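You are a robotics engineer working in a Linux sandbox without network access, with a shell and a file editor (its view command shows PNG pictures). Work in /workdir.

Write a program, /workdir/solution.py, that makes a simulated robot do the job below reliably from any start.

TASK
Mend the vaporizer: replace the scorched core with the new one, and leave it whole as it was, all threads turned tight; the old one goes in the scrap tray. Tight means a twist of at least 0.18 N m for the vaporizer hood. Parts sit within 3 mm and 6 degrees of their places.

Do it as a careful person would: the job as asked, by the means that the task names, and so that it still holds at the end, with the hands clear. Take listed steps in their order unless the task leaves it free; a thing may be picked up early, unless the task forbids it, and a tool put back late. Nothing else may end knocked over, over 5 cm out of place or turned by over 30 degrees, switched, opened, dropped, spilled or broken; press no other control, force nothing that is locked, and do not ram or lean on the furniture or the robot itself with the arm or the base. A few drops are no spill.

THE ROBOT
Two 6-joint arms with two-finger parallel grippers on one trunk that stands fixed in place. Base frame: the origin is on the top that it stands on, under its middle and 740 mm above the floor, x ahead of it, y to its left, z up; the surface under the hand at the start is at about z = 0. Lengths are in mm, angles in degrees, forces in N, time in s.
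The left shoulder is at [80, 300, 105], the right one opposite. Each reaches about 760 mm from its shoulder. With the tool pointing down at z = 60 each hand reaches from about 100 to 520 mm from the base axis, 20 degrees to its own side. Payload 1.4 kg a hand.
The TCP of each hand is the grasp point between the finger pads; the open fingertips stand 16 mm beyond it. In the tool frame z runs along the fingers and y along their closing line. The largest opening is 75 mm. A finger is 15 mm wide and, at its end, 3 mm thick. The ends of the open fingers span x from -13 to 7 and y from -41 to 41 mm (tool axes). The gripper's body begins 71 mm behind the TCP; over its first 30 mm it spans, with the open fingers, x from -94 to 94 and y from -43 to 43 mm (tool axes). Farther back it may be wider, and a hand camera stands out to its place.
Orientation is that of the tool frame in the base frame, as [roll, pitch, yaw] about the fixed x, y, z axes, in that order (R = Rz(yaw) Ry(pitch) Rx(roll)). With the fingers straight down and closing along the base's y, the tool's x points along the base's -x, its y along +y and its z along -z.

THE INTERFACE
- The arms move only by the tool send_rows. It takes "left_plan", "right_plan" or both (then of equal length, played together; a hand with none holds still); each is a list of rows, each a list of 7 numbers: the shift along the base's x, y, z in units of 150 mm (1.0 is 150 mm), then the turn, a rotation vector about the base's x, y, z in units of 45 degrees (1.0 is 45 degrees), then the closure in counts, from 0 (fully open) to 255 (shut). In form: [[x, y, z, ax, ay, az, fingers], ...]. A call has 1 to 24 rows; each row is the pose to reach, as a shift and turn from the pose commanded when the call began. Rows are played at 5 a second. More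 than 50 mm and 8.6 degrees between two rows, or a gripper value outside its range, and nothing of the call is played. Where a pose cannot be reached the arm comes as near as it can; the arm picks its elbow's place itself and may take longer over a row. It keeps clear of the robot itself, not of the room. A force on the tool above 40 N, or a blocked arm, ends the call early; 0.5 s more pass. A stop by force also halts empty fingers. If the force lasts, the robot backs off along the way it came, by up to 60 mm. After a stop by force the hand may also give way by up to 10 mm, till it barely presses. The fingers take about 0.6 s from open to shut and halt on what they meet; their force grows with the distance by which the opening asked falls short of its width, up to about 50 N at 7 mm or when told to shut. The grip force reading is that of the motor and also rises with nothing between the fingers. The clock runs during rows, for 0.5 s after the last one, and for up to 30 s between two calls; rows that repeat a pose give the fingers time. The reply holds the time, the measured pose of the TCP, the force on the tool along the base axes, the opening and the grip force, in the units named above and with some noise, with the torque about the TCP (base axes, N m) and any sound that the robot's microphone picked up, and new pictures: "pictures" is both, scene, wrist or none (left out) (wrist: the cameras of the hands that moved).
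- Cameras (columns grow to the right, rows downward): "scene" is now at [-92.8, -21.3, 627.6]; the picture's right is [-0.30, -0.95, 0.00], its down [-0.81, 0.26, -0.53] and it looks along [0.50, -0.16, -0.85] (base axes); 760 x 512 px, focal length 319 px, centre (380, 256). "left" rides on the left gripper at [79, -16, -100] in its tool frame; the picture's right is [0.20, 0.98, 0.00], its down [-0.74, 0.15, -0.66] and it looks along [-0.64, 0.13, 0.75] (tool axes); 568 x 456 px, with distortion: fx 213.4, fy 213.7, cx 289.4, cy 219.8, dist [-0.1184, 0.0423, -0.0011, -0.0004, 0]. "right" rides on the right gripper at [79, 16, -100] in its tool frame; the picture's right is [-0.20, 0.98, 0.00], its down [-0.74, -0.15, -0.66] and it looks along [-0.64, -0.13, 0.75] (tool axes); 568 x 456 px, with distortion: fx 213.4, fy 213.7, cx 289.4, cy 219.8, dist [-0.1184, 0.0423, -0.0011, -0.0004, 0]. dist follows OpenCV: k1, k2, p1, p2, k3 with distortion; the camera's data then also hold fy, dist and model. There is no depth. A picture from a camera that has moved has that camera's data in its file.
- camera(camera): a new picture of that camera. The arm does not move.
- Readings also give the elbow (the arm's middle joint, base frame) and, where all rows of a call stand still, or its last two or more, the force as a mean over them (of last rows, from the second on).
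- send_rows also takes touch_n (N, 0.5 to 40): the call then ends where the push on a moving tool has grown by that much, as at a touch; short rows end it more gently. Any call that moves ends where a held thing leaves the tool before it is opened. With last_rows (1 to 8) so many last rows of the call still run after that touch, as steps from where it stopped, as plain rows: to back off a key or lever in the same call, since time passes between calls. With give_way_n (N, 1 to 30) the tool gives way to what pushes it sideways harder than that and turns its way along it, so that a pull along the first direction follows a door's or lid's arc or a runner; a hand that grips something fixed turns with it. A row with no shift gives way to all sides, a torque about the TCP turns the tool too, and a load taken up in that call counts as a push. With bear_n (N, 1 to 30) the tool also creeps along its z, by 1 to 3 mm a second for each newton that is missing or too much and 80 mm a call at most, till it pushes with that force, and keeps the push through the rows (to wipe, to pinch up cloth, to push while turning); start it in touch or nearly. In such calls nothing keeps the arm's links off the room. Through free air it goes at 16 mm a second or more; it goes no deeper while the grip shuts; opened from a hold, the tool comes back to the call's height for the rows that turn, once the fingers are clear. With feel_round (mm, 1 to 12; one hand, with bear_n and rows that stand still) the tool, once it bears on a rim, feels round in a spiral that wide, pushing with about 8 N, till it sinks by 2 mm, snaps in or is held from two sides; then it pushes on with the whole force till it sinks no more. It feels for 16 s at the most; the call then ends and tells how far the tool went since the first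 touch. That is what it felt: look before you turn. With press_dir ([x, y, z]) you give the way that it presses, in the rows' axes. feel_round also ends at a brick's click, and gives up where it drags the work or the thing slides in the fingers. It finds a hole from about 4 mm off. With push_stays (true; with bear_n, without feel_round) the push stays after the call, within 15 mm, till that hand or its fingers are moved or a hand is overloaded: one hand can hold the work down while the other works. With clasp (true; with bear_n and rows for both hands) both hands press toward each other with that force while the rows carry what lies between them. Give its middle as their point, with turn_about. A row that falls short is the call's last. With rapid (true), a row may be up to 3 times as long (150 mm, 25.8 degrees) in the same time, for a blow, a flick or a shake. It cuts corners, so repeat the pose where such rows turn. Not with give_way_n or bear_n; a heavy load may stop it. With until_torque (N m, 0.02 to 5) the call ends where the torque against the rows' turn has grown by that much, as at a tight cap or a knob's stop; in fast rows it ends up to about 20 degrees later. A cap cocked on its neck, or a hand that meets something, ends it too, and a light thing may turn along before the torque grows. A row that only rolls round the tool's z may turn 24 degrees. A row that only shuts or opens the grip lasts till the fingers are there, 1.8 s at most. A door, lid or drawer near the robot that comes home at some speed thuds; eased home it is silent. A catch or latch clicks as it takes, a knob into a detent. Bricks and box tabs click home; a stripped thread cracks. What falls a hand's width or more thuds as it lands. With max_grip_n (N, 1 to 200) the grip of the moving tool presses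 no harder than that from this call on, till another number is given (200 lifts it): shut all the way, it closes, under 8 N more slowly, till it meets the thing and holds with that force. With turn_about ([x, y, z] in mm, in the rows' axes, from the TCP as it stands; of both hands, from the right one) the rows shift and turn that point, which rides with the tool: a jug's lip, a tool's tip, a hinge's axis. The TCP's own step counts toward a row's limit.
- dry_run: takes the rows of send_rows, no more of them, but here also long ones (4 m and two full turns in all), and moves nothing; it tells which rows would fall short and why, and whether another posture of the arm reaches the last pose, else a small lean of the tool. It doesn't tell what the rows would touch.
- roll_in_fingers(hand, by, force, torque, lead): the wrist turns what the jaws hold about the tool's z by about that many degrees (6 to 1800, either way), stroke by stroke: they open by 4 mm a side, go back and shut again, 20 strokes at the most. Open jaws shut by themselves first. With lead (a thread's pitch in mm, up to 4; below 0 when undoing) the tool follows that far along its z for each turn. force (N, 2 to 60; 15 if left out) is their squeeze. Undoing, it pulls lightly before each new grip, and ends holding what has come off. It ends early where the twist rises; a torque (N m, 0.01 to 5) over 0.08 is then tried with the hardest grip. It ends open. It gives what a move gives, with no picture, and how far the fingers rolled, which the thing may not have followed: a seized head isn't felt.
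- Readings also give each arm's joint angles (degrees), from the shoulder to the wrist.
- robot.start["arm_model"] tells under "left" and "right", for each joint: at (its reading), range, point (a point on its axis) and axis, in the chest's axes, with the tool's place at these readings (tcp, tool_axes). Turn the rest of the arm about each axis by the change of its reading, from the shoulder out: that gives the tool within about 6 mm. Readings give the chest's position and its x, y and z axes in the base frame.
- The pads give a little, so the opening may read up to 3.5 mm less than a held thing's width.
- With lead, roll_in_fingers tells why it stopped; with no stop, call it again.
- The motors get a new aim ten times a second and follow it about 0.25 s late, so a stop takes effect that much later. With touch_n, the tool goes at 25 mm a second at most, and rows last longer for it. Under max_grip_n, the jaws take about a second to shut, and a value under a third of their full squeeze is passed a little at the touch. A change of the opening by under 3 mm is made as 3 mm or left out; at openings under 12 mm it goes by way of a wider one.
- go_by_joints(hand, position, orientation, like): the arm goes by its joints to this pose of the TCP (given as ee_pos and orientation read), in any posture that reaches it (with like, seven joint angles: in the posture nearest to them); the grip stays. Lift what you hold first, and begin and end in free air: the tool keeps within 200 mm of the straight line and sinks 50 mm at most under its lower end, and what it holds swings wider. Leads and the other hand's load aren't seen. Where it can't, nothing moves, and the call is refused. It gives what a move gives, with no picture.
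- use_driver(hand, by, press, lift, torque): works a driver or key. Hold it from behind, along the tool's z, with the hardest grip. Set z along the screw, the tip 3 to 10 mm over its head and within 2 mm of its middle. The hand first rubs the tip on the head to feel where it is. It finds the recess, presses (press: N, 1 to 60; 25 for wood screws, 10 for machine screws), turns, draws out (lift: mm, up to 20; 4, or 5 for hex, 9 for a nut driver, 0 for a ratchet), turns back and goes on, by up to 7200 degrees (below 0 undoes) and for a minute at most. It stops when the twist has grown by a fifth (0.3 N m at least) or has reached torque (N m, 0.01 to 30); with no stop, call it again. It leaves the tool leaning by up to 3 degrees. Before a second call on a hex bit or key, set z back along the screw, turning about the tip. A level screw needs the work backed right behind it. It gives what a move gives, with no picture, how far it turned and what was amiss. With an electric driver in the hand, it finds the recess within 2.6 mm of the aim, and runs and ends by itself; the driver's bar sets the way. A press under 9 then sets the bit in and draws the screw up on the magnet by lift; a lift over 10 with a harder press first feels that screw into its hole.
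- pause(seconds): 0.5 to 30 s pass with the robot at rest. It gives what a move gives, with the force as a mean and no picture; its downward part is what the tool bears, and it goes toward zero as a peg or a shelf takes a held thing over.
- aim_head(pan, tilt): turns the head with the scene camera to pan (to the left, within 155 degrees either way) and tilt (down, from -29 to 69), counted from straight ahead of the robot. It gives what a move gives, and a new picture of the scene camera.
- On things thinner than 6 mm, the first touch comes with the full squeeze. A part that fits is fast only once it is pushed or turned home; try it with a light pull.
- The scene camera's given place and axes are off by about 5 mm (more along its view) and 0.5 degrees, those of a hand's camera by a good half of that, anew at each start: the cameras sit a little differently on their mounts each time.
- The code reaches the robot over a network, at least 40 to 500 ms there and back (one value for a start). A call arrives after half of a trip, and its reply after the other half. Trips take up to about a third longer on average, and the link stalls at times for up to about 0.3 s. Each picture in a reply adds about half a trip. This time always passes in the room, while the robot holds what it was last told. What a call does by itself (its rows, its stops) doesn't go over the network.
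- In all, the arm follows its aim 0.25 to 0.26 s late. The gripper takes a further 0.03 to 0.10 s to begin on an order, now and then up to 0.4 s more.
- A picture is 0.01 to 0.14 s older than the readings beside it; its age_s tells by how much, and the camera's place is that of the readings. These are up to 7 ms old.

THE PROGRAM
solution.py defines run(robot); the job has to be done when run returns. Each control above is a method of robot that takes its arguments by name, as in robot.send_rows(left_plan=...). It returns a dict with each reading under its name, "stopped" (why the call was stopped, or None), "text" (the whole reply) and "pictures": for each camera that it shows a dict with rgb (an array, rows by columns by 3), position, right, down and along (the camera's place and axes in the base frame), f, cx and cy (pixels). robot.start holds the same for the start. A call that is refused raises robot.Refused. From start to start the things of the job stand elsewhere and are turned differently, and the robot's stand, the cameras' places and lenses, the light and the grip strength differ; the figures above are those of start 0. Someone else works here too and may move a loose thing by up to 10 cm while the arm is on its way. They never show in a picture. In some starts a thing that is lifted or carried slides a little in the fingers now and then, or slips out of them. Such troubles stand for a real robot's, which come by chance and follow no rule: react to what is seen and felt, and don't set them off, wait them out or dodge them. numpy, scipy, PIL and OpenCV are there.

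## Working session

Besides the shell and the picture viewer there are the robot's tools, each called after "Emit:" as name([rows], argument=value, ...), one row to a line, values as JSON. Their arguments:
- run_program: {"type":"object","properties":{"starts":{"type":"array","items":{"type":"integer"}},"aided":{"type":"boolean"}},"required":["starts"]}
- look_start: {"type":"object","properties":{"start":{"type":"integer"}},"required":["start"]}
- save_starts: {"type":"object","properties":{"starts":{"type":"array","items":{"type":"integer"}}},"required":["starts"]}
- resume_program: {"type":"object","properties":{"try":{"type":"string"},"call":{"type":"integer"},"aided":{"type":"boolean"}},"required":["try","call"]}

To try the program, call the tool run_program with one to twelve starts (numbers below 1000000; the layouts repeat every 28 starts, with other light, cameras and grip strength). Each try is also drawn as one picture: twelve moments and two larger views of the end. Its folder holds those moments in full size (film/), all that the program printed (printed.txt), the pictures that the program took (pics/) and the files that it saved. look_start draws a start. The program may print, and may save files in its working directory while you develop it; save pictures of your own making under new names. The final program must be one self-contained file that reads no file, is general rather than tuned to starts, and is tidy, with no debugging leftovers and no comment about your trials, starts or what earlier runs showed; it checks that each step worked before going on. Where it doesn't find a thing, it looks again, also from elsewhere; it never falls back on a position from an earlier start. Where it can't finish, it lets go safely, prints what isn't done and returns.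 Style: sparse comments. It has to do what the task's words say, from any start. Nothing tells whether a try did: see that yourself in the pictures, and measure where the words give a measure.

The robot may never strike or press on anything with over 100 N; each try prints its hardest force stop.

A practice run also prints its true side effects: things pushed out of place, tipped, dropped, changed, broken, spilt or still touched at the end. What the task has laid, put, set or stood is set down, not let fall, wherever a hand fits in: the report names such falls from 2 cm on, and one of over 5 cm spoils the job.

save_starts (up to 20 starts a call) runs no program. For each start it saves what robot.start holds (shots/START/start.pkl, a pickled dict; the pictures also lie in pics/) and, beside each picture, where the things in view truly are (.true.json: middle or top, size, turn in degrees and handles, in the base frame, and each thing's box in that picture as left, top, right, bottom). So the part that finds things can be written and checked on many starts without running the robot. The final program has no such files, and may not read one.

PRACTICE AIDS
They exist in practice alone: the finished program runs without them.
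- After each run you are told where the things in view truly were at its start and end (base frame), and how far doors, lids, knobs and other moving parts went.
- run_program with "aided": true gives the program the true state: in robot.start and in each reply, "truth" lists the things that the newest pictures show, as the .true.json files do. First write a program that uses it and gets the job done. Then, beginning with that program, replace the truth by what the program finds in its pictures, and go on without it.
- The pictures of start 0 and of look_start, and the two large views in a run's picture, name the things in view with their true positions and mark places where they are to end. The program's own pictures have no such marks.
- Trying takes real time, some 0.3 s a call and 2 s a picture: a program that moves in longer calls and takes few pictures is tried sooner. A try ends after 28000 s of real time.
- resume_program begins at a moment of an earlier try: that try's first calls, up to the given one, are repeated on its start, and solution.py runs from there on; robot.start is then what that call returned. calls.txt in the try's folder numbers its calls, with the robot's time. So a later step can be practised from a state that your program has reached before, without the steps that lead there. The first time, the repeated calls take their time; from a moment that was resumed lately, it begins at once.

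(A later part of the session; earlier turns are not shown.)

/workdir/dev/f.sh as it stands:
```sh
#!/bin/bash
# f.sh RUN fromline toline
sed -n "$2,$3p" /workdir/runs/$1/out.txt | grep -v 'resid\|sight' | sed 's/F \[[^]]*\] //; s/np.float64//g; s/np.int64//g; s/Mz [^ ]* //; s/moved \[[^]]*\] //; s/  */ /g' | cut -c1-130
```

```bash
cd /workdir; grep -h TIGHT runs/040*/out.txt | awk '{printf "%.1f/%s ",$3,$4}'; echo; grep -n -i 'force\|stopped' runs/040_start259/out.txt | cut -c1-400; n=$(grep -n -i 'force' runs/040_start259/out.txt | head -1 | cut -d: -f1); dev/f.sh 040_start259 $((n-14)) $((n+6)); echo; n=$(grep -n MOVED runs/040_start270/out.txt | head -1 | cut -d: -f1); dev/f.sh 040_start270 $((n-12)) $((n+22))
```

```text
63.0/0.66 63.1/0.46 64.0/0.63 62.6/0.56 63.0/0.66 63.5/0.49 63.2/0.65 63.7/0.53 62.8/0.71 63.2/0.53 62.7/0.5 63.0/0.49 
178:88 ring>aside [ 308.1 -179.5  132.5] lag [0. 0. 0. 0.] F [-1.2, -0.1, -1.0] Mz 0.02 w 34.0 1.1 stopped in row 3 (right hand): the held thing left the tool; the commanded pose is now the measured one
236:117 core>seat [ 370.3 -236.3   74.2] lag [0. 0. 0. 0.] F [-0.1, 0.6, 2.4] Mz 0.04 w 44.2 0.2 stops so far: 1, the hardest at 82 N stopped in row 2 (right hand): the force on the tool passed its limit at 82 N (the readings are from after the stop); the commanded pose is now the measured one
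447:224 hood>seat [ 304.7 -179.3  141.7] lag [0. 0. 0. 0.] F [0.0, -0.7, 0.1] Mz -0.05 w 52.8 56.7 stops so far: 1, the hardest at 82 N stopped in row 24 (right hand): the torque grew by the amount asked; the commanded pose is now the measured one
 fit new core 0.87 [ 466.6 -399.4 42.1] tilt 0.4 ERR [-0.4 -3.4 -0.9] ttilt 0
DROP shove vaporizer lift new core seat [ 34. -41. 0.]
 travel 22.9 clear 8.8 rows 14
111 core>seat [ 338.5 -220.6 129. ] lag [ 0.3 -1.1 -0.7 -0.4] w 23.2 22.3
MISHAP the vaporizer is not where it was
112 core>seat [ 337.5 -220.9 128.6] lag [-1. -0.6 -0.4 0. ] w 23.2 21.9
113 core>seat [ 337.4 -221.5 136.2] lag [-1.3 -0.5 -1.8 0.1] w 23.2 21.6
 travel 17.8 clear 23.0 rows 6
114 core>seat [ 362.2 -242.8 97.9] lag [ 2.2 1.5 26. 0.4] w 23.2 22.4
115 core>seat [ 362.8 -242.7 92.2] lag [ 3.3 0.9 41.2 0.4] w 23.2 22.5
116 core>seat [ 362.1 -242.3 88. ] lag [ 2.7 1.4 49. 0.2] w 23.2 22.6
117 core>seat [ 370.3 -236.3 74.2] lag [0. 0. 0. 0.] w 44.2 0.2 stops so far: 1, the hardest at 82 N stopped in row 2 (right hand)
118 core>seat [ 370.3 -236.3 74.2] lag [ 0. -0.1 0. 0. ] w 44.2 0.3 stops so far: 1, the hardest at 82 N
 fit vaporizer -99 any 2 [ 342.3 -219.2 38. ] tilt 0.0 ERR [ 37.3 -42.2 0. ] ttilt 0
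119 scene
 fit vaporizer 13.56 any 2 [ 303.1 -174.1 38. ] tilt 0.0 ERR [-1.9 2.9 0. ] ttilt 0
 fit new core -5.01 any 1 [ 457.8 -229.9 23.7] tilt 65.3 ERR [ 76.8 2.1 -51.3] ttilt 57
120 scene

 fit vaporizer hood 14.67 any 1 [355.7 259.6 111.2] tilt 0.3 ERR [-2.3 -3.4 1.2] ttilt 0
 travel 11.0 clear 18.5 rows 18
258 mouthpiece>seat [523.6 289.5 60.3] lag [-1.5 -0.1 6.8 0.2] w 34.2 0.0
 fit mouthpiece 12.28 any 1 [529.4 287.1 11.7] tilt 99.0 ERR [-1.6 -4.9 0.7] ttilt 100
 plan mouthpiece 29.3 (23, (84), (114.0), (-8.0), (0.0), array([356.32, 259.76, 146. ]))
 plan mouthpiece 22.5 (23, (-56), (-66.0), (105.0), (11.0), array([354.67, 442.98, 1.28]))
259 mouthpiece>seat [523.4 289.7 59.8] lag [-1.4 0.2 6. 0.3] w 46.0 0.1
 travel 53.9 clear 25.1 rows 33
260 mouthpiece>seat [521.4 274.2 198.2] lag [ 1.2 -0.1 -7.2 -0.2] w 46.0 0.1
261 mouthpiece>seat [528. 281.7 69.4] lag [-1.9 -2.2 14.2 -0.1] w 46.0 0.0
MOVED leaflet [587.0, 554.0, 133.0] [597.0, 560.0, 133.0] -94.0 -92.0
262 mouthpiece>seat [528. 281.7 69.4] lag [-1.6 -1.7 13. -0.1] w 46.0 0.1
 fit mouthpiece 0.64 [530.1 289. 10.2] tilt 99.0 ERR [-0.9 -3. -0.8] ttilt 100
263 mouthpiece>seat [531.3 284.7 25.7] lag [ 1.5 -3.9 10.5 -0.2] w 46.0 0.1
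264 mouthpiece>seat [531. 286.8 17.3] lag [ 1.2 -1.8 2.1 -0.2] w 27.0 21.6
MOVED leaflet [597.0, 560.0, 133.0] [612.0, 569.0, 133.0] -92.0 -88.0
265 mouthpiece>seat [530.6 286.9 37. ] lag [ -2.2 -1.3 -11.9 -0.1] w 27.0 21.3
 fit mouthpiece 0.35 [528.9 290.9 30.3] tilt 99.1 ERR [-1.1 -2.1 -0.7] ttilt 100
 travel 49.5 clear 7.7 rows 28
266 mouthpiece>seat [372.8 254.6 219.5] lag [ 1.1 1.3 -3.1 0.1] w 27.0 21.4
267 mouthpiece>seat [349.3 262.1 186.7] lag [-0.1 0.4 -3.6 0.1] w 27.0 21.7
 fit mouthpiece 0.57 [355.7 260.9 192.8] tilt 0.4 ERR [-0.3 -3.1 1.8] ttilt 2
268 mouthpiece>seat [349.4 259.6 180.1] lag [ 0.1 0.6 -0.6 0. ] w 27.0 21.5
269 mouthpiece>seat [350.5 262.1 179.4] lag [-0.1 -0. 0.1 -0.1] w 27.0 21.4
270 mouthpiece>seat [349.8 261.9 181.4] lag [ 0.5 1.5 -1.9 -0.1] w 27.0 21.8
271 mouthpiece>seat [351.8 260.6 168.5] lag [ 1.6 -1. 7.1 -0.5] w 27.0 21.3
 fit mouthpiece 0.8 [355.2 259.7 172.5] tilt 1.4 ERR [-2.8 -3.3 -0.5] ttilt 1
272 mouthpiece>seat [351.3 260.1 167.9] lag [ 0.5 0.1 -0.4 -0.1] w 27.0 21.7
273 mouthpiece>seat [351.6 260. 167.6] lag [ 0.9 0.4 -0.7 -0.1] w 46.0 0.0
274 mouthpiece>seat [352.3 260.2 215.1] lag [-0.1 0.6 -4.2 0.1] w 46.0 0.0
```

```bash
cd /workdir; wc -l dev/*.py; cat dev/mk.sh; cat dev/final.py
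```

```text
   220 dev/arm.py
   312 dev/bench.py
    44 dev/bundle.py
    10 dev/crop.py
    43 dev/devhead.py
     9 dev/devtail.py
    11 dev/ed.py
    24 dev/ev.py
     8 dev/evalfeat.py
    38 dev/evalset.py
    16 dev/fake.py
    31 dev/final.py
   755 dev/job.py
   123 dev/kin.py
    17 dev/offl.py
    22 dev/refit.py
    60 dev/shapes.py
    18 dev/stub.py
    41 dev/util.py
   348 dev/vis.py
    26 dev/x1.py
    26 dev/x10.py
     3 dev/x11.py
    39 dev/x12.py
    12 dev/x13.py
    25 dev/x14.py
    26 dev/x15.py
    26 dev/x16.py
    19 dev/x17.py
    10 dev/x2.py
    45 dev/x3.py
    41 dev/x4.py
    35 dev/x5.py
    24 dev/x6.py
     6 dev/x7.py
    27 dev/x8.py
    20 dev/x9.py
    45 dev/xarm.py
     6 dev/xlib.py
  2611 total
#!/bin/bash
# dev build: mk.sh main1.py [main2.py ...]
cd /workdir/dev; cat devhead.py kin.py vis.py shapes.py arm.py bench.py job.py "$@" devtail.py | grep -v 'import \*  #DEV' > ../solution.py; python3 -m py_compile ../solution.py
import re, ast, py_compile
HEAD='''"""Replaces the scorched core of the vaporizer.

The parts are found by fitting their outlines to the pictures. The hood is unscrewed and the stack taken apart, the old
core goes into the scrap tray, and the stack is built up on the new one. Each part is looked at after it was moved.
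"""
from contextlib import suppress
from functools import cached_property
from itertools import product
from typing import NamedTuple

import cv2
import numpy as np
from numpy.linalg import inv, norm
from scipy import ndimage
from scipy.spatial import ConvexHull
from scipy.spatial.distance import cdist
from scipy.spatial.transform import Rotation as Rot
'''
TITLES=dict(kin='Poses and kinematics',vis='Vision',shapes='Shapes',arm='The arms',bench='The things on the table',job='The work')
out=HEAD
for name,title in TITLES.items():
    L=[l for l in open(f'/workdir/dev/{name}.py').read().split('\n') if not l.endswith('#DEV') and not re.match(r'(import|from) ',l)]
    out+=f'\n\n# {title}\n\n'+'\n'.join(L).strip('\n')+'\n'
open('/workdir/solution.py','w').write(out);py_compile.compile('/workdir/solution.py',doraise=True)
t=ast.parse(out);words=re.findall(r'\w+',out)
for n in ast.walk(t):
    names=[n.name] if isinstance(n,(ast.FunctionDef,ast.ClassDef)) else [n.id] if isinstance(n,ast.Name) else [n.attr] if isinstance(n,ast.Attribute) and isinstance(n.ctx,ast.Store) else [n.arg] if isinstance(n,ast.arg) else []
    for x in names:
        if words.count(x)==1 and x not in dir(__builtins__): print('once:',x)
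print(len(out.split('\n')),'lines; long:',[(i,len(l)) for i,l in enumerate(out.split('\n'),1) if len(l)>130])
```

```bash
cd /workdir/dev; cat arm.py
```

```text
from shapes import *  #DEV
from contextlib import suppress
from scipy.spatial.distance import cdist

ROW_UNITS = np.array([150., 150, 150, 45, 45, 45])
LINK_MASSES = [(1, 80, 240, 1.3), (2, 200, 420, 1.), (3, 350, 390, .45), (4, 335, 350, .4), (5, 320, 280, .7)]
LINK_BALLS = [(0, 60, 50, 50), *[(1, 80, z, 45) for z in (105, 170, 235, 300, 369)],
              *[(2, x, 429, 42) for x in (140, 200, 260, 325)], (3, 360, 365, 45)]
SHOULDER_BALLS = [(0, 80, z, 46) for z in (25, 65, 103)] + [(1, 80, z, 26) for z in range(140, 370, 30)]
# How far each joint trails its command, and where it rests, in degrees.
DRAG = np.array([.2, .33, .45, .3, .27, .28])
DROOP = np.array([0, -.03, .1, .02, 0, 0])


class Trouble(Exception):
    """The job cannot go on."""


class Mishap(Trouble):
    """A step went wrong and may be tried again."""


class OutOfReach(Mishap):
    """This arm cannot get at a part."""


class Slipped(Mishap):
    """The grip has gone slack."""


class Arm:
    """One arm, with a running estimate of how its true pose differs from its readings."""

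    def __init__(self, robot, side):
        self.robot, self.side, self.chain, self.shape = robot, side, Chain(side), HandShape(side)
        self.q, self.play, self.closure, self.unsure, self.barred = None, 0., 0., .5, []
        self.state, self.cov = np.zeros(36), np.eye(36)
        self.take(robot.start)
        self.cmd = self.read.copy()
        self.mount, self.mounted = inv(self.read) @ Picture(robot.start['pictures'][side]).pose, False

    def take(self, reply):
        self.reply = reply
        get = lambda name: np.array(reply[f'{self.side}_{name}'], float)
        self.read = pose(get('ee_pos'), Rot.from_euler('xyz', get('orientation'), degrees=True).as_matrix())
        self.width, self.force = float(get('width')), float(get('finger_force'))
        self.pull, self.twist = -get('ft_force')[2], get('torque')[2]
        joints = get('joint angles')[[0, 1, 3, 4, 5, 6]]
        q = self.chain.ik(self.read, joints)
        self.follow(joints if q is None else q)
        self.pose = moved(self.read, self.error(self.q))

    def follow(self, q):
        if self.q is not None:
            self.play = np.clip(self.play - (q[0] - self.q[0]) / .17, -1, 1)
            keep = np.ones(len(self.state))
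            keep[3:12] = np.exp(-.03 - np.abs(q - self.q).max() / 25)
            self.state, self.cov = self.state * keep, self.cov * np.outer(keep, keep) + np.diag(1 - keep ** 2)
        self.q = q

    def error_terms(self, q):
        """The usual error of the reading, and its growth with each unknown: passing errors,
        joint zeros, sag under the arm's weight, play in the first joint and the lengths of the links."""
        frames, (t, j) = self.chain.frames(q), self.chain.jacobian(q)
        load = np.zeros(6)
        for link, x, z, mass in LINK_MASSES:
            centre = apply(frames[link], [x, self.chain.foot[1], z])
            for i, f in enumerate(frames[:link + 1]):
                lever, axis = centre - apply(f, self.chain.points[i]), f[:3, :3] @ self.chain.axes[i]
                load[i] += .00981 * mass * (axis[1] * lever[0] - axis[0] * lever[1])
        shift = np.eye(6)[:, :3]
        terms = np.c_[0 * shift, j * .06, shift * .25, j * [.7, .7, .7, 1.5, 1.5, 1.5],
                      (j * load)[:, 1:5] * [.2, .2, .6, .6], j[:, 4] * np.tanh(load[4] / .05) * .3,
                      j[:, 0] * self.play * .06, np.kron(np.diag([.5, .3]), t[:3, :3]), shift * 1.5, shift @ frames[2][:3, :3]]
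        return j @ (load * [0, .08, .08, .3, 0, 0]) + j[:, 0] * self.play * .16, terms

    def error(self, q):
        usual, terms = self.error_terms(q)
        return usual + terms @ self.state

    def joints_for(self, target, seed=None, margin=.7):
        q = self.chain.ik(target, seed)
        if q is not None:
            q = self.chain.ik(moved(target, -self.error(q)), q)
        if q is not None and self.leeway(q) > margin:
            return q

    def leeway(self, q):
        """How far the joints are from their limits. The wrist needs more of it when the elbow is nearly straight."""
        return min(*(q - Q_LO), *(Q_HI - q), Q_HI[3] - q[3] - (45 - q[2]) / 5, self.shoulder_gap(q) / 3)

    def joints_near(self, target, seed=None, margin=2., give=40.):
        """Joints for the pose, with the tool leaning outward by up to `give` degrees more if it has to."""
        axis = turned(self.chain.bearing(target[:3, 3]))[:, 1]
        for lean in (0, 1, 2.5, *range(5, int(give) + 1, 5)):
            q = self.joints_for(moved(target, [0, 0, 0, *(-lean * axis)]), seed, margin)
            if q is not None:
                return q

    def balls(self, q, width, load=(), links=LINK_BALLS):
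        frames, hand = self.chain.frames(q), np.vstack([self.shape.balls(width), *load])
        tool = moved(frames[-1] @ self.chain.tool, self.error(q) if links is LINK_BALLS else [])
        links = [[*apply(frames[i], [x, self.chain.foot[1], z]), r] for i, x, z, r in links]
        return np.vstack([np.c_[apply(tool, hand[:, :3]), hand[:, 3]], links])

    def shoulder_gap(self, q):
        hand, own = np.split(self.balls(q, 50, links=SHOULDER_BALLS), [-len(SHOULDER_BALLS)])
        return (cdist(hand[:, :3], own[:, :3]) - hand[:, 3:] - own[:, 3]).min()

    def send(self, commands, picture=False, **options):
        """Plays commanded poses; tells whether they ran to their end."""
        for i in range(0, len(commands), 24):
            part = commands[i:i + 24]
            rows = [[*map(float, gap(self.cmd, t) / ROW_UNITS), float(self.closure)] for t in part]
            extra = {'pictures': 'wrist'} if picture and i + 24 >= len(commands) else {}
            try:
                reply = self.robot.send_rows(**{self.side + '_plan': rows}, **extra, **options)
            except self.robot.Refused as refusal:
                raise Mishap(refusal) from refusal
            self.take(reply)
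            self.cmd = part[-1]
            if reply['stopped'] or 'out of reach' in reply['text']:
                self.cmd, self.unsure = self.read.copy(), .9
            note(self)  #DEV
            if 'left the tool' in (reply['stopped'] or ''):
                raise Slipped(reply['stopped'])
            if reply['stopped'] and 'until_torque' not in options:
                raise Mishap(reply['stopped'])
            if reply['stopped']:
                return False
            if norm(gap(self.cmd, part[-1])[:3]) > 8 or 'leant on' in reply['text']:
                self.barred.append(commands[-1])
                raise Mishap(f'something is in the way of the {self.side} arm')
        return True

    def drive(self, path, rest=1, **options):
        """Goes through joint positions, leading each joint by its friction."""
        commands, last, held = [self.cmd], self.q, self.chain.ik(self.cmd, self.q)
        lead = np.zeros(6) if held is None else (held - last + DROOP).clip(-DRAG, DRAG)
        for q in path:
            lead, last = (lead + 5 * (q - last)).clip(-DRAG, DRAG), q
            commands += between(commands[-1], self.chain.fk(q + lead - DROOP), 48, 8.4)
        return self.send(commands[1:] + commands[-1:] * rest, **options)

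    def fly(self, path, **options):
        """Drives through free air. Where the arm comes to rest tells what it is commanded to, which a stop leaves open."""
        self.drive(path, **options)
        if len(path) > 2:
            print('   resid', round(self.unsure, 2), gap(self.chain.fk(path[-1]), self.read))  #DEV
            most = max(8, 25 * self.unsure)
            self.cmd = moved(self.cmd, self.unsure * gap(self.chain.fk(path[-1]), self.read).clip(-most, most))
            self.unsure = max(.15, self.unsure / (1 + self.unsure))

    def move(self, *targets, step=15., turn=7., give=2.5, **options):
        """Goes through true poses in straight lines."""
        path = [self.q]
        for a, b in zip((self.pose, *targets), targets):
            for t in between(a, b, step, turn):
                path.append(self.joints_near(t, path[-1], .7, give))
                if path[-1] is None:
                    raise Mishap(f'the {self.side} arm cannot reach {t[:3, 3].round()}')
        return self.drive(path[1:], **options)

    def settle(self, target, across, down, hover=10.):
        """Comes down to a pose. Short moves are lost in the friction, so a miss is tried again from above."""
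        aim = target
        for slack in (1, 1, 1.15, 1.3, 1.5, 2):
            self.move(raised(aim, hover), raised(aim, hover), aim, step=9)
            miss = gap(self.pose, target)[:3]
            if norm(miss / [across, across, down]) < slack or abs(miss[2]) > 5:
                return
            aim = moved(target, (gap(target, aim)[:3] + .5 * miss).clip(-2, 2))

    def set_width(self, width, **options):
        self.closure = 255 * (1 - np.clip(width, 0, 75) / 75)
        with suppress(Slipped):
            self.send([self.cmd] * 3, **options)

    def relax(self):
        self.send(between(self.cmd, self.read, 4, 3))

    def picture(self):
        if self.side not in self.reply['pictures']:
            self.send([self.cmd], picture=True)
        pic = Picture(self.reply['pictures'][self.side])
        pic.pose, pic.hand = self.pose @ self.mount, self.shape.bodies(self.pose, self.width)
        return pic

    def find_mount(self):
        """Finds where the camera sits from how it sees the fingers."""
        pic = self.picture()
        pic.pose, pic.ground = self.mount, 'room'
        motion, found, _ = pic.fit(self.shape.bodies(pose(), self.width), [], self.mount[:3, 3], [3, 3, 3, .35, .35, .35])
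        print('   mount', found, (inv(motion) @ self.mount)[:3, 3])  #DEV
        if found > .6:
            self.mount, self.mounted = inv(motion) @ self.mount, True

    def sight(self, site, bodies, others, doubt):
        """Corrects the estimate of the arm from bodies that stand on the table at the site,
        which may have shifted and turned by about doubt. Gives the site's new pose."""
        pic, pivot = self.picture(), site[:3, 3] + [0, 0, 80]
        carry = np.eye(6)
        carry[:3, 3:] = np.radians(np.cross(np.eye(3), pivot - self.pose[:3, 3]).T)
        h = -carry @ self.error_terms(self.q)[1]
        h[[0, 1, 5], [0, 1, 2]] = 1
        cov = self.cov.copy()
        cov[[0, 1, 2], [0, 1, 2]] += np.square([doubt, doubt, .7 * doubt])
        spread = h @ cov @ h.T + np.diag([.15, .15, .15, .1, .1, .1]) ** 2
        motion, found, info = pic.fit(bodies, pic.hand + others, pivot, np.linalg.cholesky(spread))
        seen = np.r_[apply(motion, pivot) - pivot, rotvec(motion)]
        print('   sight', round(found, 2), seen, 'sd', np.sqrt(np.diag(spread)))  #DEV
        if found < .5:
            return None
        gain = cov @ h.T @ inv(spread)
        self.state = self.state + gain @ seen
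        self.cov = cov - gain @ (spread - inv(inv(spread) + info)) @ gain.T
        site = moved(site, [*self.state[:2], 0, 0, 0, self.state[2]])
        self.state[:3] = 0
        self.pose = moved(self.read, self.error(self.q))
        return site
```

```bash
cd /workdir/dev; sed -n 1,380p job.py
```

```text
from bench import *  #DEV
from itertools import product


class Handler:
    """Finds, picks up and puts down the parts."""

    def __init__(self, robot):
        self.robot, self.bench = robot, Bench()
        self.head = np.array(robot.start['pictures']['scene']['position'])
        self.arms = [Arm(robot, 'right'), Arm(robot, 'left')]
        self.arm = self.main = self.arms[0]
        self.hold = self.held = self.in_hand = None

    @property
    def idle(self):
        return self.arms[self.arm is self.arms[0]]

    def clearance(self, path, width=None, skip=()):
        """At each joint position: the arm's distance from known things, and a cost for coming near anything."""
        bench, load = self.bench, []
        skip = [t for thing in skip for t in bench.group(thing)]
        if self.held and not skip:
            skip = bench.group(self.held)
            load = [t.balls(self.in_hand @ inv(self.held.pose) @ t.pose) for t in skip]
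        balls = np.vstack([self.arm.balls(q, width or self.arm.width, load) for q in path])
        other = self.idle.balls(self.idle.q, self.idle.width)
        solid, heap = bench.distance(balls[:, :3], skip)
        solid = np.minimum(solid, (cdist(balls[:, :3], other[:, :3]) - other[:, 3]).min(1) - 15) - balls[:, 3]
        solid = np.minimum(solid, 4 * (balls[:, 2] - balls[:, 3]) + 3 + 100 * (balls[:, 3] > 44))
        solid, heap = (d.reshape(len(path), -1).min(1) for d in (solid, heap - balls[:, 3]))
        solid = np.minimum(solid, [3 * self.arm.shoulder_gap(q) for q in path])
        barred = [sum(norm(gap(t, self.arm.chain.fk(q))) < 25 for t in self.arm.barred) for q in path]
        solid = np.where(barred, np.minimum(solid, 0), solid)
        return solid, 10 * np.exp(-solid / 7) + 2 * np.logaddexp(0, (8 - heap) / 7)

    def above(self, tool, z):
        return self.arm.joints_near(raised(tool, max(0, z - tool[2, 3])))

    def travel(self, goal, **options):
        """Goes to a pose over or round whatever stands in the way."""
        arm, end = self.arm, self.arm.joints_near(goal)
        if end is None:
            raise Mishap(f'the {arm.side} arm cannot reach {goal[:3, 3].round()}')
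        least = min(4, *self.clearance([arm.q, end])[0])

        def rated(*stops):
            path = [arm.q]
            for q in (*stops, end):
                way = gap(arm.chain.fk(path[-1]), arm.chain.fk(q))
                steps = int(max(norm(way[:3]) / 13, norm(way[3:]) / 3.5, np.abs(q - path[-1]).max() / 4)) // 2 * 2 + 2
                path += list(np.linspace(path[-1], q, steps + 1)[1:])
            solid, cost = self.clearance(path[1:])
            height = np.mean([arm.chain.fk(q)[2, 3] for q in path[::4]])
            price = cost.sum() + .03 * len(path) + .13 * height * bool(self.held) + 60 * max(0, least - 1 - solid.min())
            return price, solid.min(), path[2::2]

        low = max(arm.pose[2, 3], goal[2, 3])
        ways = [()] + [(self.above(arm.pose, z), self.above(goal, z)) for z in (low, low + 16, *np.arange(low + 32, 290, 28))]
        best = min((rated(*way) for way in ways if all(q is not None for q in way)), key=lambda r: r[0])
        if best[1] < 4:
            for d in np.random.default_rng(0).normal([0, 0, 30, 0, 0, 0], [25, 25, 25, 8, 8, 15], (120, 6)):
                aside = moved(arm.pose, d)
                way = arm.joints_for(aside, arm.q, 2), self.above(aside, 260), self.above(goal, 260)
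                if all(q is not None for q in way):
                    best = min(best, rated(*way), key=lambda r: r[0])
        print('   travel', round(best[0], 1), 'clear', round(best[1], 1), 'rows', len(best[2]))  #DEV
        if best[1] < min(0, *self.clearance([arm.q])[0]) - 6:
            raise Mishap(f'the {arm.side} arm has no free way')
        arm.fly(best[2], **options)

    def approach(self, part, at, hold, pitch, start=None):
        """The best way for the hand to be on a part that lies so, leaning from its axis by pitch:
        cost and the part's pose turned toward the hand. One that is brought from a start may lie in any direction."""
        arm, centre, tilt = self.arm, part.middle(at), tilt_of(at)
        bearing, tilts = arm.chain.bearing(centre), [tilt, -tilt] if 1 < tilt < 179 else [tilt]
        ways = product((0, 20, -20, 40, -40, 60, -60, 80, -80, 100, -100), tilts)
        if start is None and len(tilts) > 1:
            ways = [(wrap(azimuth(t * at[:3, 2]) - bearing), t) for t in tilts]
        best, laid = (np.inf, None), start is not None and 30 < tilt < 150 and part is not self.bench.old
        for turn, tilt in ways:
            price = abs(turn) / 60
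            if hold.stop and start is not None:
                price += abs(wrap(bearing + turn - heading_of(start))) / 12
            elif laid:
                price = abs(wrap(turn + 180 * (tilt < 0))) / 30
            if price > best[0] or not -55 < wrap(pitch - tilt) < 85:
                continue
            frame = pose(centre, turned(bearing + turn, tilt)) @ pose(-UP * part.height / 2)
            tool = frame @ hold.tool(pitch)
            low = arm.joints_for(raised(tool, 3), margin=3)
            high = None if low is None else arm.joints_for(raised(tool, self.lift_for(part, at)), low, 2.5)
            if high is not None:
                solid, cost = self.clearance([low, high], hold.opening, [part])
                price += np.minimum(cost, 2.5 if hold.stop else np.inf).sum()
                if laid and price < best[0]:  # it still has to be stood up from there
                    price += min(self.approach(part, frame, hold, abs(tilt) - 30)[0], 15)
                if solid.min() > 1.5 and price < best[0] and not self.astride(tool, hold.opening):
                    best = price, frame
        return best

    def astride(self, tool, opening):
        """Whether the tray's wall would be between the fingers."""
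        tips = apply(tool, [[0, -opening / 2, 16], [0, opening / 2, 16]])
        return tips[0, 2] < self.bench.tray.height + 3 and np.ptp(self.bench.footing(tips[:, :2])[:, 2]) > 0

    def on_stack(self, at):
        return norm(apply(inv(self.bench.base.pose), at[:3, 3])[:2]) < 20

    def lift_for(self, part, at):
        return max(part.entry - at[2, 3], 0) + 8 if self.on_stack(at) else 25

    def plan(self, part, holds, targets):
        """The cheapest way to take the part so that it can be put at one of the targets, which come with a cost.
        Gives the cost and the way: the hold, the pitch, and the part's pose now and there."""
        now, tilt = part.pose, tilt_of(part.pose)
        best, upright, ring = (np.inf, None), tilt < 17, part is self.bench.ring
        if not 17 <= tilt <= 163:
            now = pose(part.centre, turned(0, 180 * round(tilt / 180))) @ pose(-UP * part.height / 2)
        for rank, hold in enumerate(holds):
            for more in (0, 5, -6, 10, 16, 24, 33, 42) if upright else np.arange(-180, 180, 4) - hold.lean:
                pitch = hold.lean + more
                extra = abs(more) / ((3.5 if ring or part is self.bench.hood else 12) if upright else (20 if ring else 200))
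                extra += 4 * rank * (not hold.side)
                if extra > best[0] or upright and more < 0 and self.bench.mouth.carrier is part:
                    continue
                cost, start = self.approach(part, now, hold, pitch)
                for price, target in targets:
                    if cost + extra + price < best[0]:
                        further, end = self.approach(part, raised(target, max(0, 8 - hold.height)), hold, pitch, start)
                        best = min(best, (cost + extra + price + further, (hold, pitch, start, end)), key=lambda b: b[0])
        print('   plan', part.name, round(best[0], 1), best[1] and (best[1][0].height, best[1][1], heading_of(best[1][2]).round(), heading_of(best[1][3]).round(), tilt_of(best[1][3]).round(), best[1][3][:3, 3]))  #DEV
        return best

    def free_spots(self, part):
        """Bare places in easy reach, each with a cost, where the part is not in the way of the hand at another thing."""
        bench, spots = self.bench, np.c_[CELLS.reshape(-1, 2), np.full(CELLS.size // 2, 15)]
        cost = norm(spots[:, :2] - part.centre[:2], axis=1) / 70 + np.exp((part.radius + 45 - bench.room.ravel()) / 14)
        cost += 1e3 * (~ndimage.binary_erosion(bench.bare).ravel() | (spots[:, 0] < 150))
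        cost += (300 - spots[:, 0]).clip(0) / 40  # away from the robot's feet and the table's edge
        for arm in {self.arm, self.main}:
            out = spots[:, :2] - arm.chain.foot
            cost += ((norm(out, axis=1) - 305) / 105) ** 4 + np.exp((45 - bench.room_at(spots[:, :2] + 60 * unit(out))) / 20)
        for t in bench.others(*bench.group(part)):
            if t.carrier is None:
                margin = 80 if bench.hood in (t, part) and t is not bench.base else 50
                cost += np.exp((part.radius + margin - t.shapes[0].distance(apply(inv(t.pose), spots))) / 12)
        if cost.min() > 40:
            raise Trouble(f'there is no room to put the {part.name} down')
        cost -= cost.min()
        for _ in range(4):
            spot = spots[cost.argmin()] * [1, 1, 0]
            if cost.min() < 20:
                yield 2 * cost.min(), spot
            cost[norm(spots - spot, axis=1) < 55] = np.inf

    def arms_as_bodies(self, arms):
        return [(Balls(arm.balls(arm.q, arm.width) + [0, 0, 0, 3]), pose()) for arm in arms]

    def scene(self, spot):
        d = spot - self.head
        pan, tilt = np.clip(azimuth(d), -150, 150), min(68, -azimuth([norm(d[:2]), d[2]]))
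        reply = self.robot.aim_head(pan=float(pan), tilt=float(tilt))
        note_scene(reply)  #DEV
        return self.scene_picture(reply)

    def scene_picture(self, reply):
        pic = Picture(reply['pictures']['scene'])
        pic.hand = self.arms_as_bodies(self.arms)
        self.bench.map_table(pic)
        return pic

    def observe(self):
        """A picture from the hand. Near the vaporizer it also serves to correct the arm's estimate."""
        arm, bench, base = self.arm, self.bench, self.bench.base
        arm.picture()
        if not arm.mounted and not self.held:
            arm.find_mount()
        self.carry_along()
        if norm(arm.pose[:2, 3] - base.pose[:2, 3]) < 70 and not base.lost:
            fixed = base.bodies() + [(HOOD, raised(base.pose, HOME))] * bench.tight
            site = arm.sight(base.pose, fixed, bench.bodies(bench.others(base, *[bench.hood] * bench.tight)), base.doubt)
            if site is not None:
                bench.shift(base, site)
                base.doubt = .5
                self.carry_along()
            elif tilt_of(arm.pose) > 135:
                base.lost = True
                raise Mishap('the vaporizer is not where it was')
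        pic = arm.picture()
        pic.hand += self.arms_as_bodies([self.idle])
        bench.map_table(pic)
        return pic

    def lookout(self, bearing):
        return hand_pose(np.r_[self.arm.chain.foot, 0] + turned(bearing) @ [230, 0, 250], bearing, 35)

    def withdraw(self, **options):
        self.travel(self.lookout(40 * np.sign(self.arm.chain.foot[1])), **options)

    def make_way(self, spot):
        """Takes the idle hand away if it is near the spot."""
        if norm(self.idle.pose[:3, 3] - spot) < 230:
            self.arm = self.idle
            try:
                self.withdraw()
            finally:
                self.arm = self.idle

    def views(self, near):
        yield self.observe()
        yield self.scene(near)
        for turn in (0, 40, -40, 80, -80):
            self.travel(self.lookout(np.clip(self.arm.chain.bearing(near) + turn, -70, 70)), picture=True)
            yield self.observe()
            yield self.scene(near - [0, 400 * int(turn / 80), 0])

    def search(self, thing):
        """Looks for a thing from one place after another, and grows less particular as it goes.
        In the end, a poor match that is within reach is worth a closer look."""
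        near = thing.centre if thing.pose[0, 3] else np.r_[self.arm.chain.foot * .6 + [330, 0], 0]
        sightings = []
        for pic in self.views(near):
            sightings.append(self.bench.sight(thing, pic))
            if self.bench.accept(thing, max(sightings, key=lambda s: s.odds), max(3.5 - .6 * len(sightings), -1)):
                return
        places = np.array([thing.middle(s.pose)[:2] for s in sightings])
        odds = [s.odds for s in sightings] + (cdist(places, places) < 30).sum(1).clip(0, 4)
        odds -= 20 * (cdist(places, [arm.chain.foot for arm in self.arms]).min(1) > 530)
        if len(thing.not_at) > 3 or not self.bench.accept(thing, sightings[odds.argmax()], -13 if thing in self.bench.parts else -5):
            raise Trouble(f'the {thing.name} is nowhere to be seen')

    def carry_along(self):
        if self.held:
            self.bench.shift(self.held, self.arm.pose @ self.in_hand)

    def check_hold(self):
        """Sees how the part sits in the fingers. They may hide one that was picked up lying."""
        arm, part = self.arm, self.held
        pic, tips = self.observe(), apply(arm.pose, [9 * UP, 16 * UP])
        spread = [2.5, 1.2, 3.5, 3, 5, .01] if part is self.bench.ring else [2.5, .5, 2.5, .7, 4, .01]
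        shown = self.bench.refine(part, pic, np.kron(np.eye(2), arm.pose[:3, :3]) * spread, tips[0], (0, 7, 14))
        if (abs(arm.width - self.hold.width) > 4 or not (shown or self.hold in part.fallen)
                or part.shapes[0].distance(apply(inv(part.pose), tips)).min() > 4):
            raise Mishap(f'the {part.name} is not in the fingers')
        self.in_hand = inv(arm.pose) @ part.pose

    def look_at(self, part):
        """Holds the hand over a part and finds its exact pose, wherever it has got to."""
        arm, part.not_at = self.arm, []
        for _ in range(7):
            if part.lost:
                self.search(part)
            self.make_way(part.centre)
            if arm.width > part.hold.opening + 3:
                arm.set_width(part.hold.opening)
            view, close = self.view_of(part), part.doubt < 7
            if norm(gap(arm.pose, view) / [20, 20, 20, 40, 40, 70]) > 1 or part.not_at:
                self.travel(view, picture=True)
            if not self.bench.find(part, self.observe()):
                part.not_at.append(part.centre)
            elif close and norm(part.centre[:2] - view[:2, 3]) < 30:
                return
        raise OutOfReach(f'the {part.name} cannot be made out')

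    def view_of(self, part):
        """A pose over the part in which the hand is clear of everything and can see it."""
        top = max(50, max(t.span(t.pose)[1] for t in self.bench.group(part)) + 22 + 60 * (part.doubt > 7))
        bearing, far = self.arm.chain.bearing(part.centre), norm(part.centre[:2] - self.arm.chain.foot)
        best = np.inf, None
        for up, turn, lean in product(range(0, 160, 20), (0, 30, -30, 60, -60, 90, -90), (0, 15)):
            price = up / 10 + abs(turn) / 60 + lean / 30
            view = hand_pose([*part.centre[:2], top + up], bearing + turn, 15 + lean + max(0, far - 420) / 6)
            q = self.arm.joints_near(view) if price < best[0] else None
            if q is not None:
                price += self.clearance([q])[1][0] + 6 * self.bench.hidden(part, (view @ self.arm.mount)[:3, 3])
                best = min(best, (price, view), key=lambda b: b[0])
        if best[1] is None:
            raise OutOfReach(f'the {part.name} is out of reach')
        return best[1]

    def grip(self, part, squeeze=None):
        arm, hold = self.arm, self.hold
        arm.set_width(hold.stop, max_grip_n=squeeze or hold.squeeze)
        if hold.stop:
            self.ease_grip(hold.stop)
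        if abs(arm.width - hold.width + 1) > 3.5 + bool(hold.stop):
            raise Mishap(f'the fingers missed the {part.name}')
        self.held, self.in_hand = part, inv(arm.pose) @ part.pose
        self.in_hand[1, 3] = -hold.side

    def ease_grip(self, opening):
        """Tries openings till the ring is only just nipped; from a harder grip it springs away."""
        arm = self.arm
        for most in (11.5, 13, 17, 23, 30):
            if arm.force < most and (arm.force > 4.5 or arm.width < 34.2):
                return
            opening = min(arm.width - .9, 35.2) if 4.5 < arm.force < 40 else opening - .6
            arm.set_width(43)
            arm.set_width(opening)

    def release(self):
        self.carry_along()
        if norm(gap(self.arm.cmd, self.arm.read)) > 4:
            with suppress(Slipped):
                self.arm.relax()
        self.held = None
        self.arm.set_width(self.hold.opening)

    def reach_for(self, part, pitch, frame):
        arm, tool = self.arm, frame @ self.hold.tool(pitch)
        self.bench.shift(part, frame)
        if abs(arm.width - self.hold.opening) > 3:
            arm.set_width(self.hold.opening)
        over = raised(tool, max(arm.pose[2, 3] - tool[2, 3], 25))
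        way = gap(arm.pose, over)
        if norm(way) > 12:
            self.travel(over)
        if norm(way[3:]) > 25:
            self.bench.refine(part, self.observe(), [2, 2, 2, 0, 0, 0])
        arm.settle(part.pose @ self.hold.tool(pitch), 2, 1 if part is self.bench.ring else 2.5)

    def lift(self, part):
        start, part.carrier = self.arm.pose, None
        up = raised(start, self.lift_for(part, part.pose) + 2)
        self.arm.move(up, step=6, picture=True)
        sag = up[2, 3] - self.arm.pose[2, 3]
        if sag > 14 and self.on_stack(part.pose):
            self.put_back(start)
        elif sag > 14:
            self.arm.move(raised(up, sag), step=8, give=10, picture=True)
        self.check_hold()

    def put_back(self, start):
        self.arm.move(start, step=3)
        self.release()
        raise Mishap('something came along with the part')

    def hop(self, ring, tool):
        """Moves the ring without a pause: once off the core it gives way, and may creep out of the fingers."""
        arm, start, ring.carrier = self.arm, self.arm.pose, None
        up = raised(start, self.lift_for(ring, ring.pose) + 2)
        over = raised(tool, max(up[2, 3] - tool[2, 3], 20))
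        with suppress(Slipped):
            arm.move(up, step=10, give=5, rest=0)
        if arm.force > 4.5 and arm.width > 34.7:
            ring.hold = ring.hold._replace(height=ring.hold.height + 1)
            self.put_back(start)
        for _ in range(3):
            with suppress(Slipped):
                far = norm(gap(arm.pose, tool)[:2])
                way = [up] * int(arm.pose[2, 3] < up[2, 3] - 6) + [over]
                if far > 70:
                    self.travel(over)
                return arm.move(*way * int(5 < far <= 70), tool, step=19, turn=8, give=15)

    def tool_for(self, target):
        """The tool's pose that brings the held part to the target; the part may turn about its own axis."""
        spin = heading_of(inv(self.in_hand))
        return target @ pose(r=turned(-spin)) @ inv(self.in_hand)

    def set_down(self, tool):
        """Lowers the hand to the pose and on, till what it holds is borne from below."""
        arm = self.arm
        arm.move(raised(tool, 9), step=8, give=10)
        for depth in (3, 8, 13, 19):
            arm.move(raised(tool, -depth), step=3, give=10)
            if arm.pose[2, 3] > tool[2, 3] - depth + 3:
                break
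        if arm.pose[2, 3] > tool[2, 3] + 19:
            raise Mishap(f'something is in the way under the {self.held.name}')

    def lay_aside(self, part):
        """Puts the held part on a free spot just as it hangs in the fingers."""
        arm = self.arm
        self.back_off(self.lift_for(part, part.pose))
        self.carry_along()
        spot, part.carrier = next(self.free_spots(part))[1], None
        turn = arm.chain.bearing(spot) - arm.chain.bearing(part.centre)
        tool = moved(part.pose, [*(spot - part.centre)[:2], -part.span(part.pose)[0], 0, 0, turn]) @ inv(self.in_hand)
```

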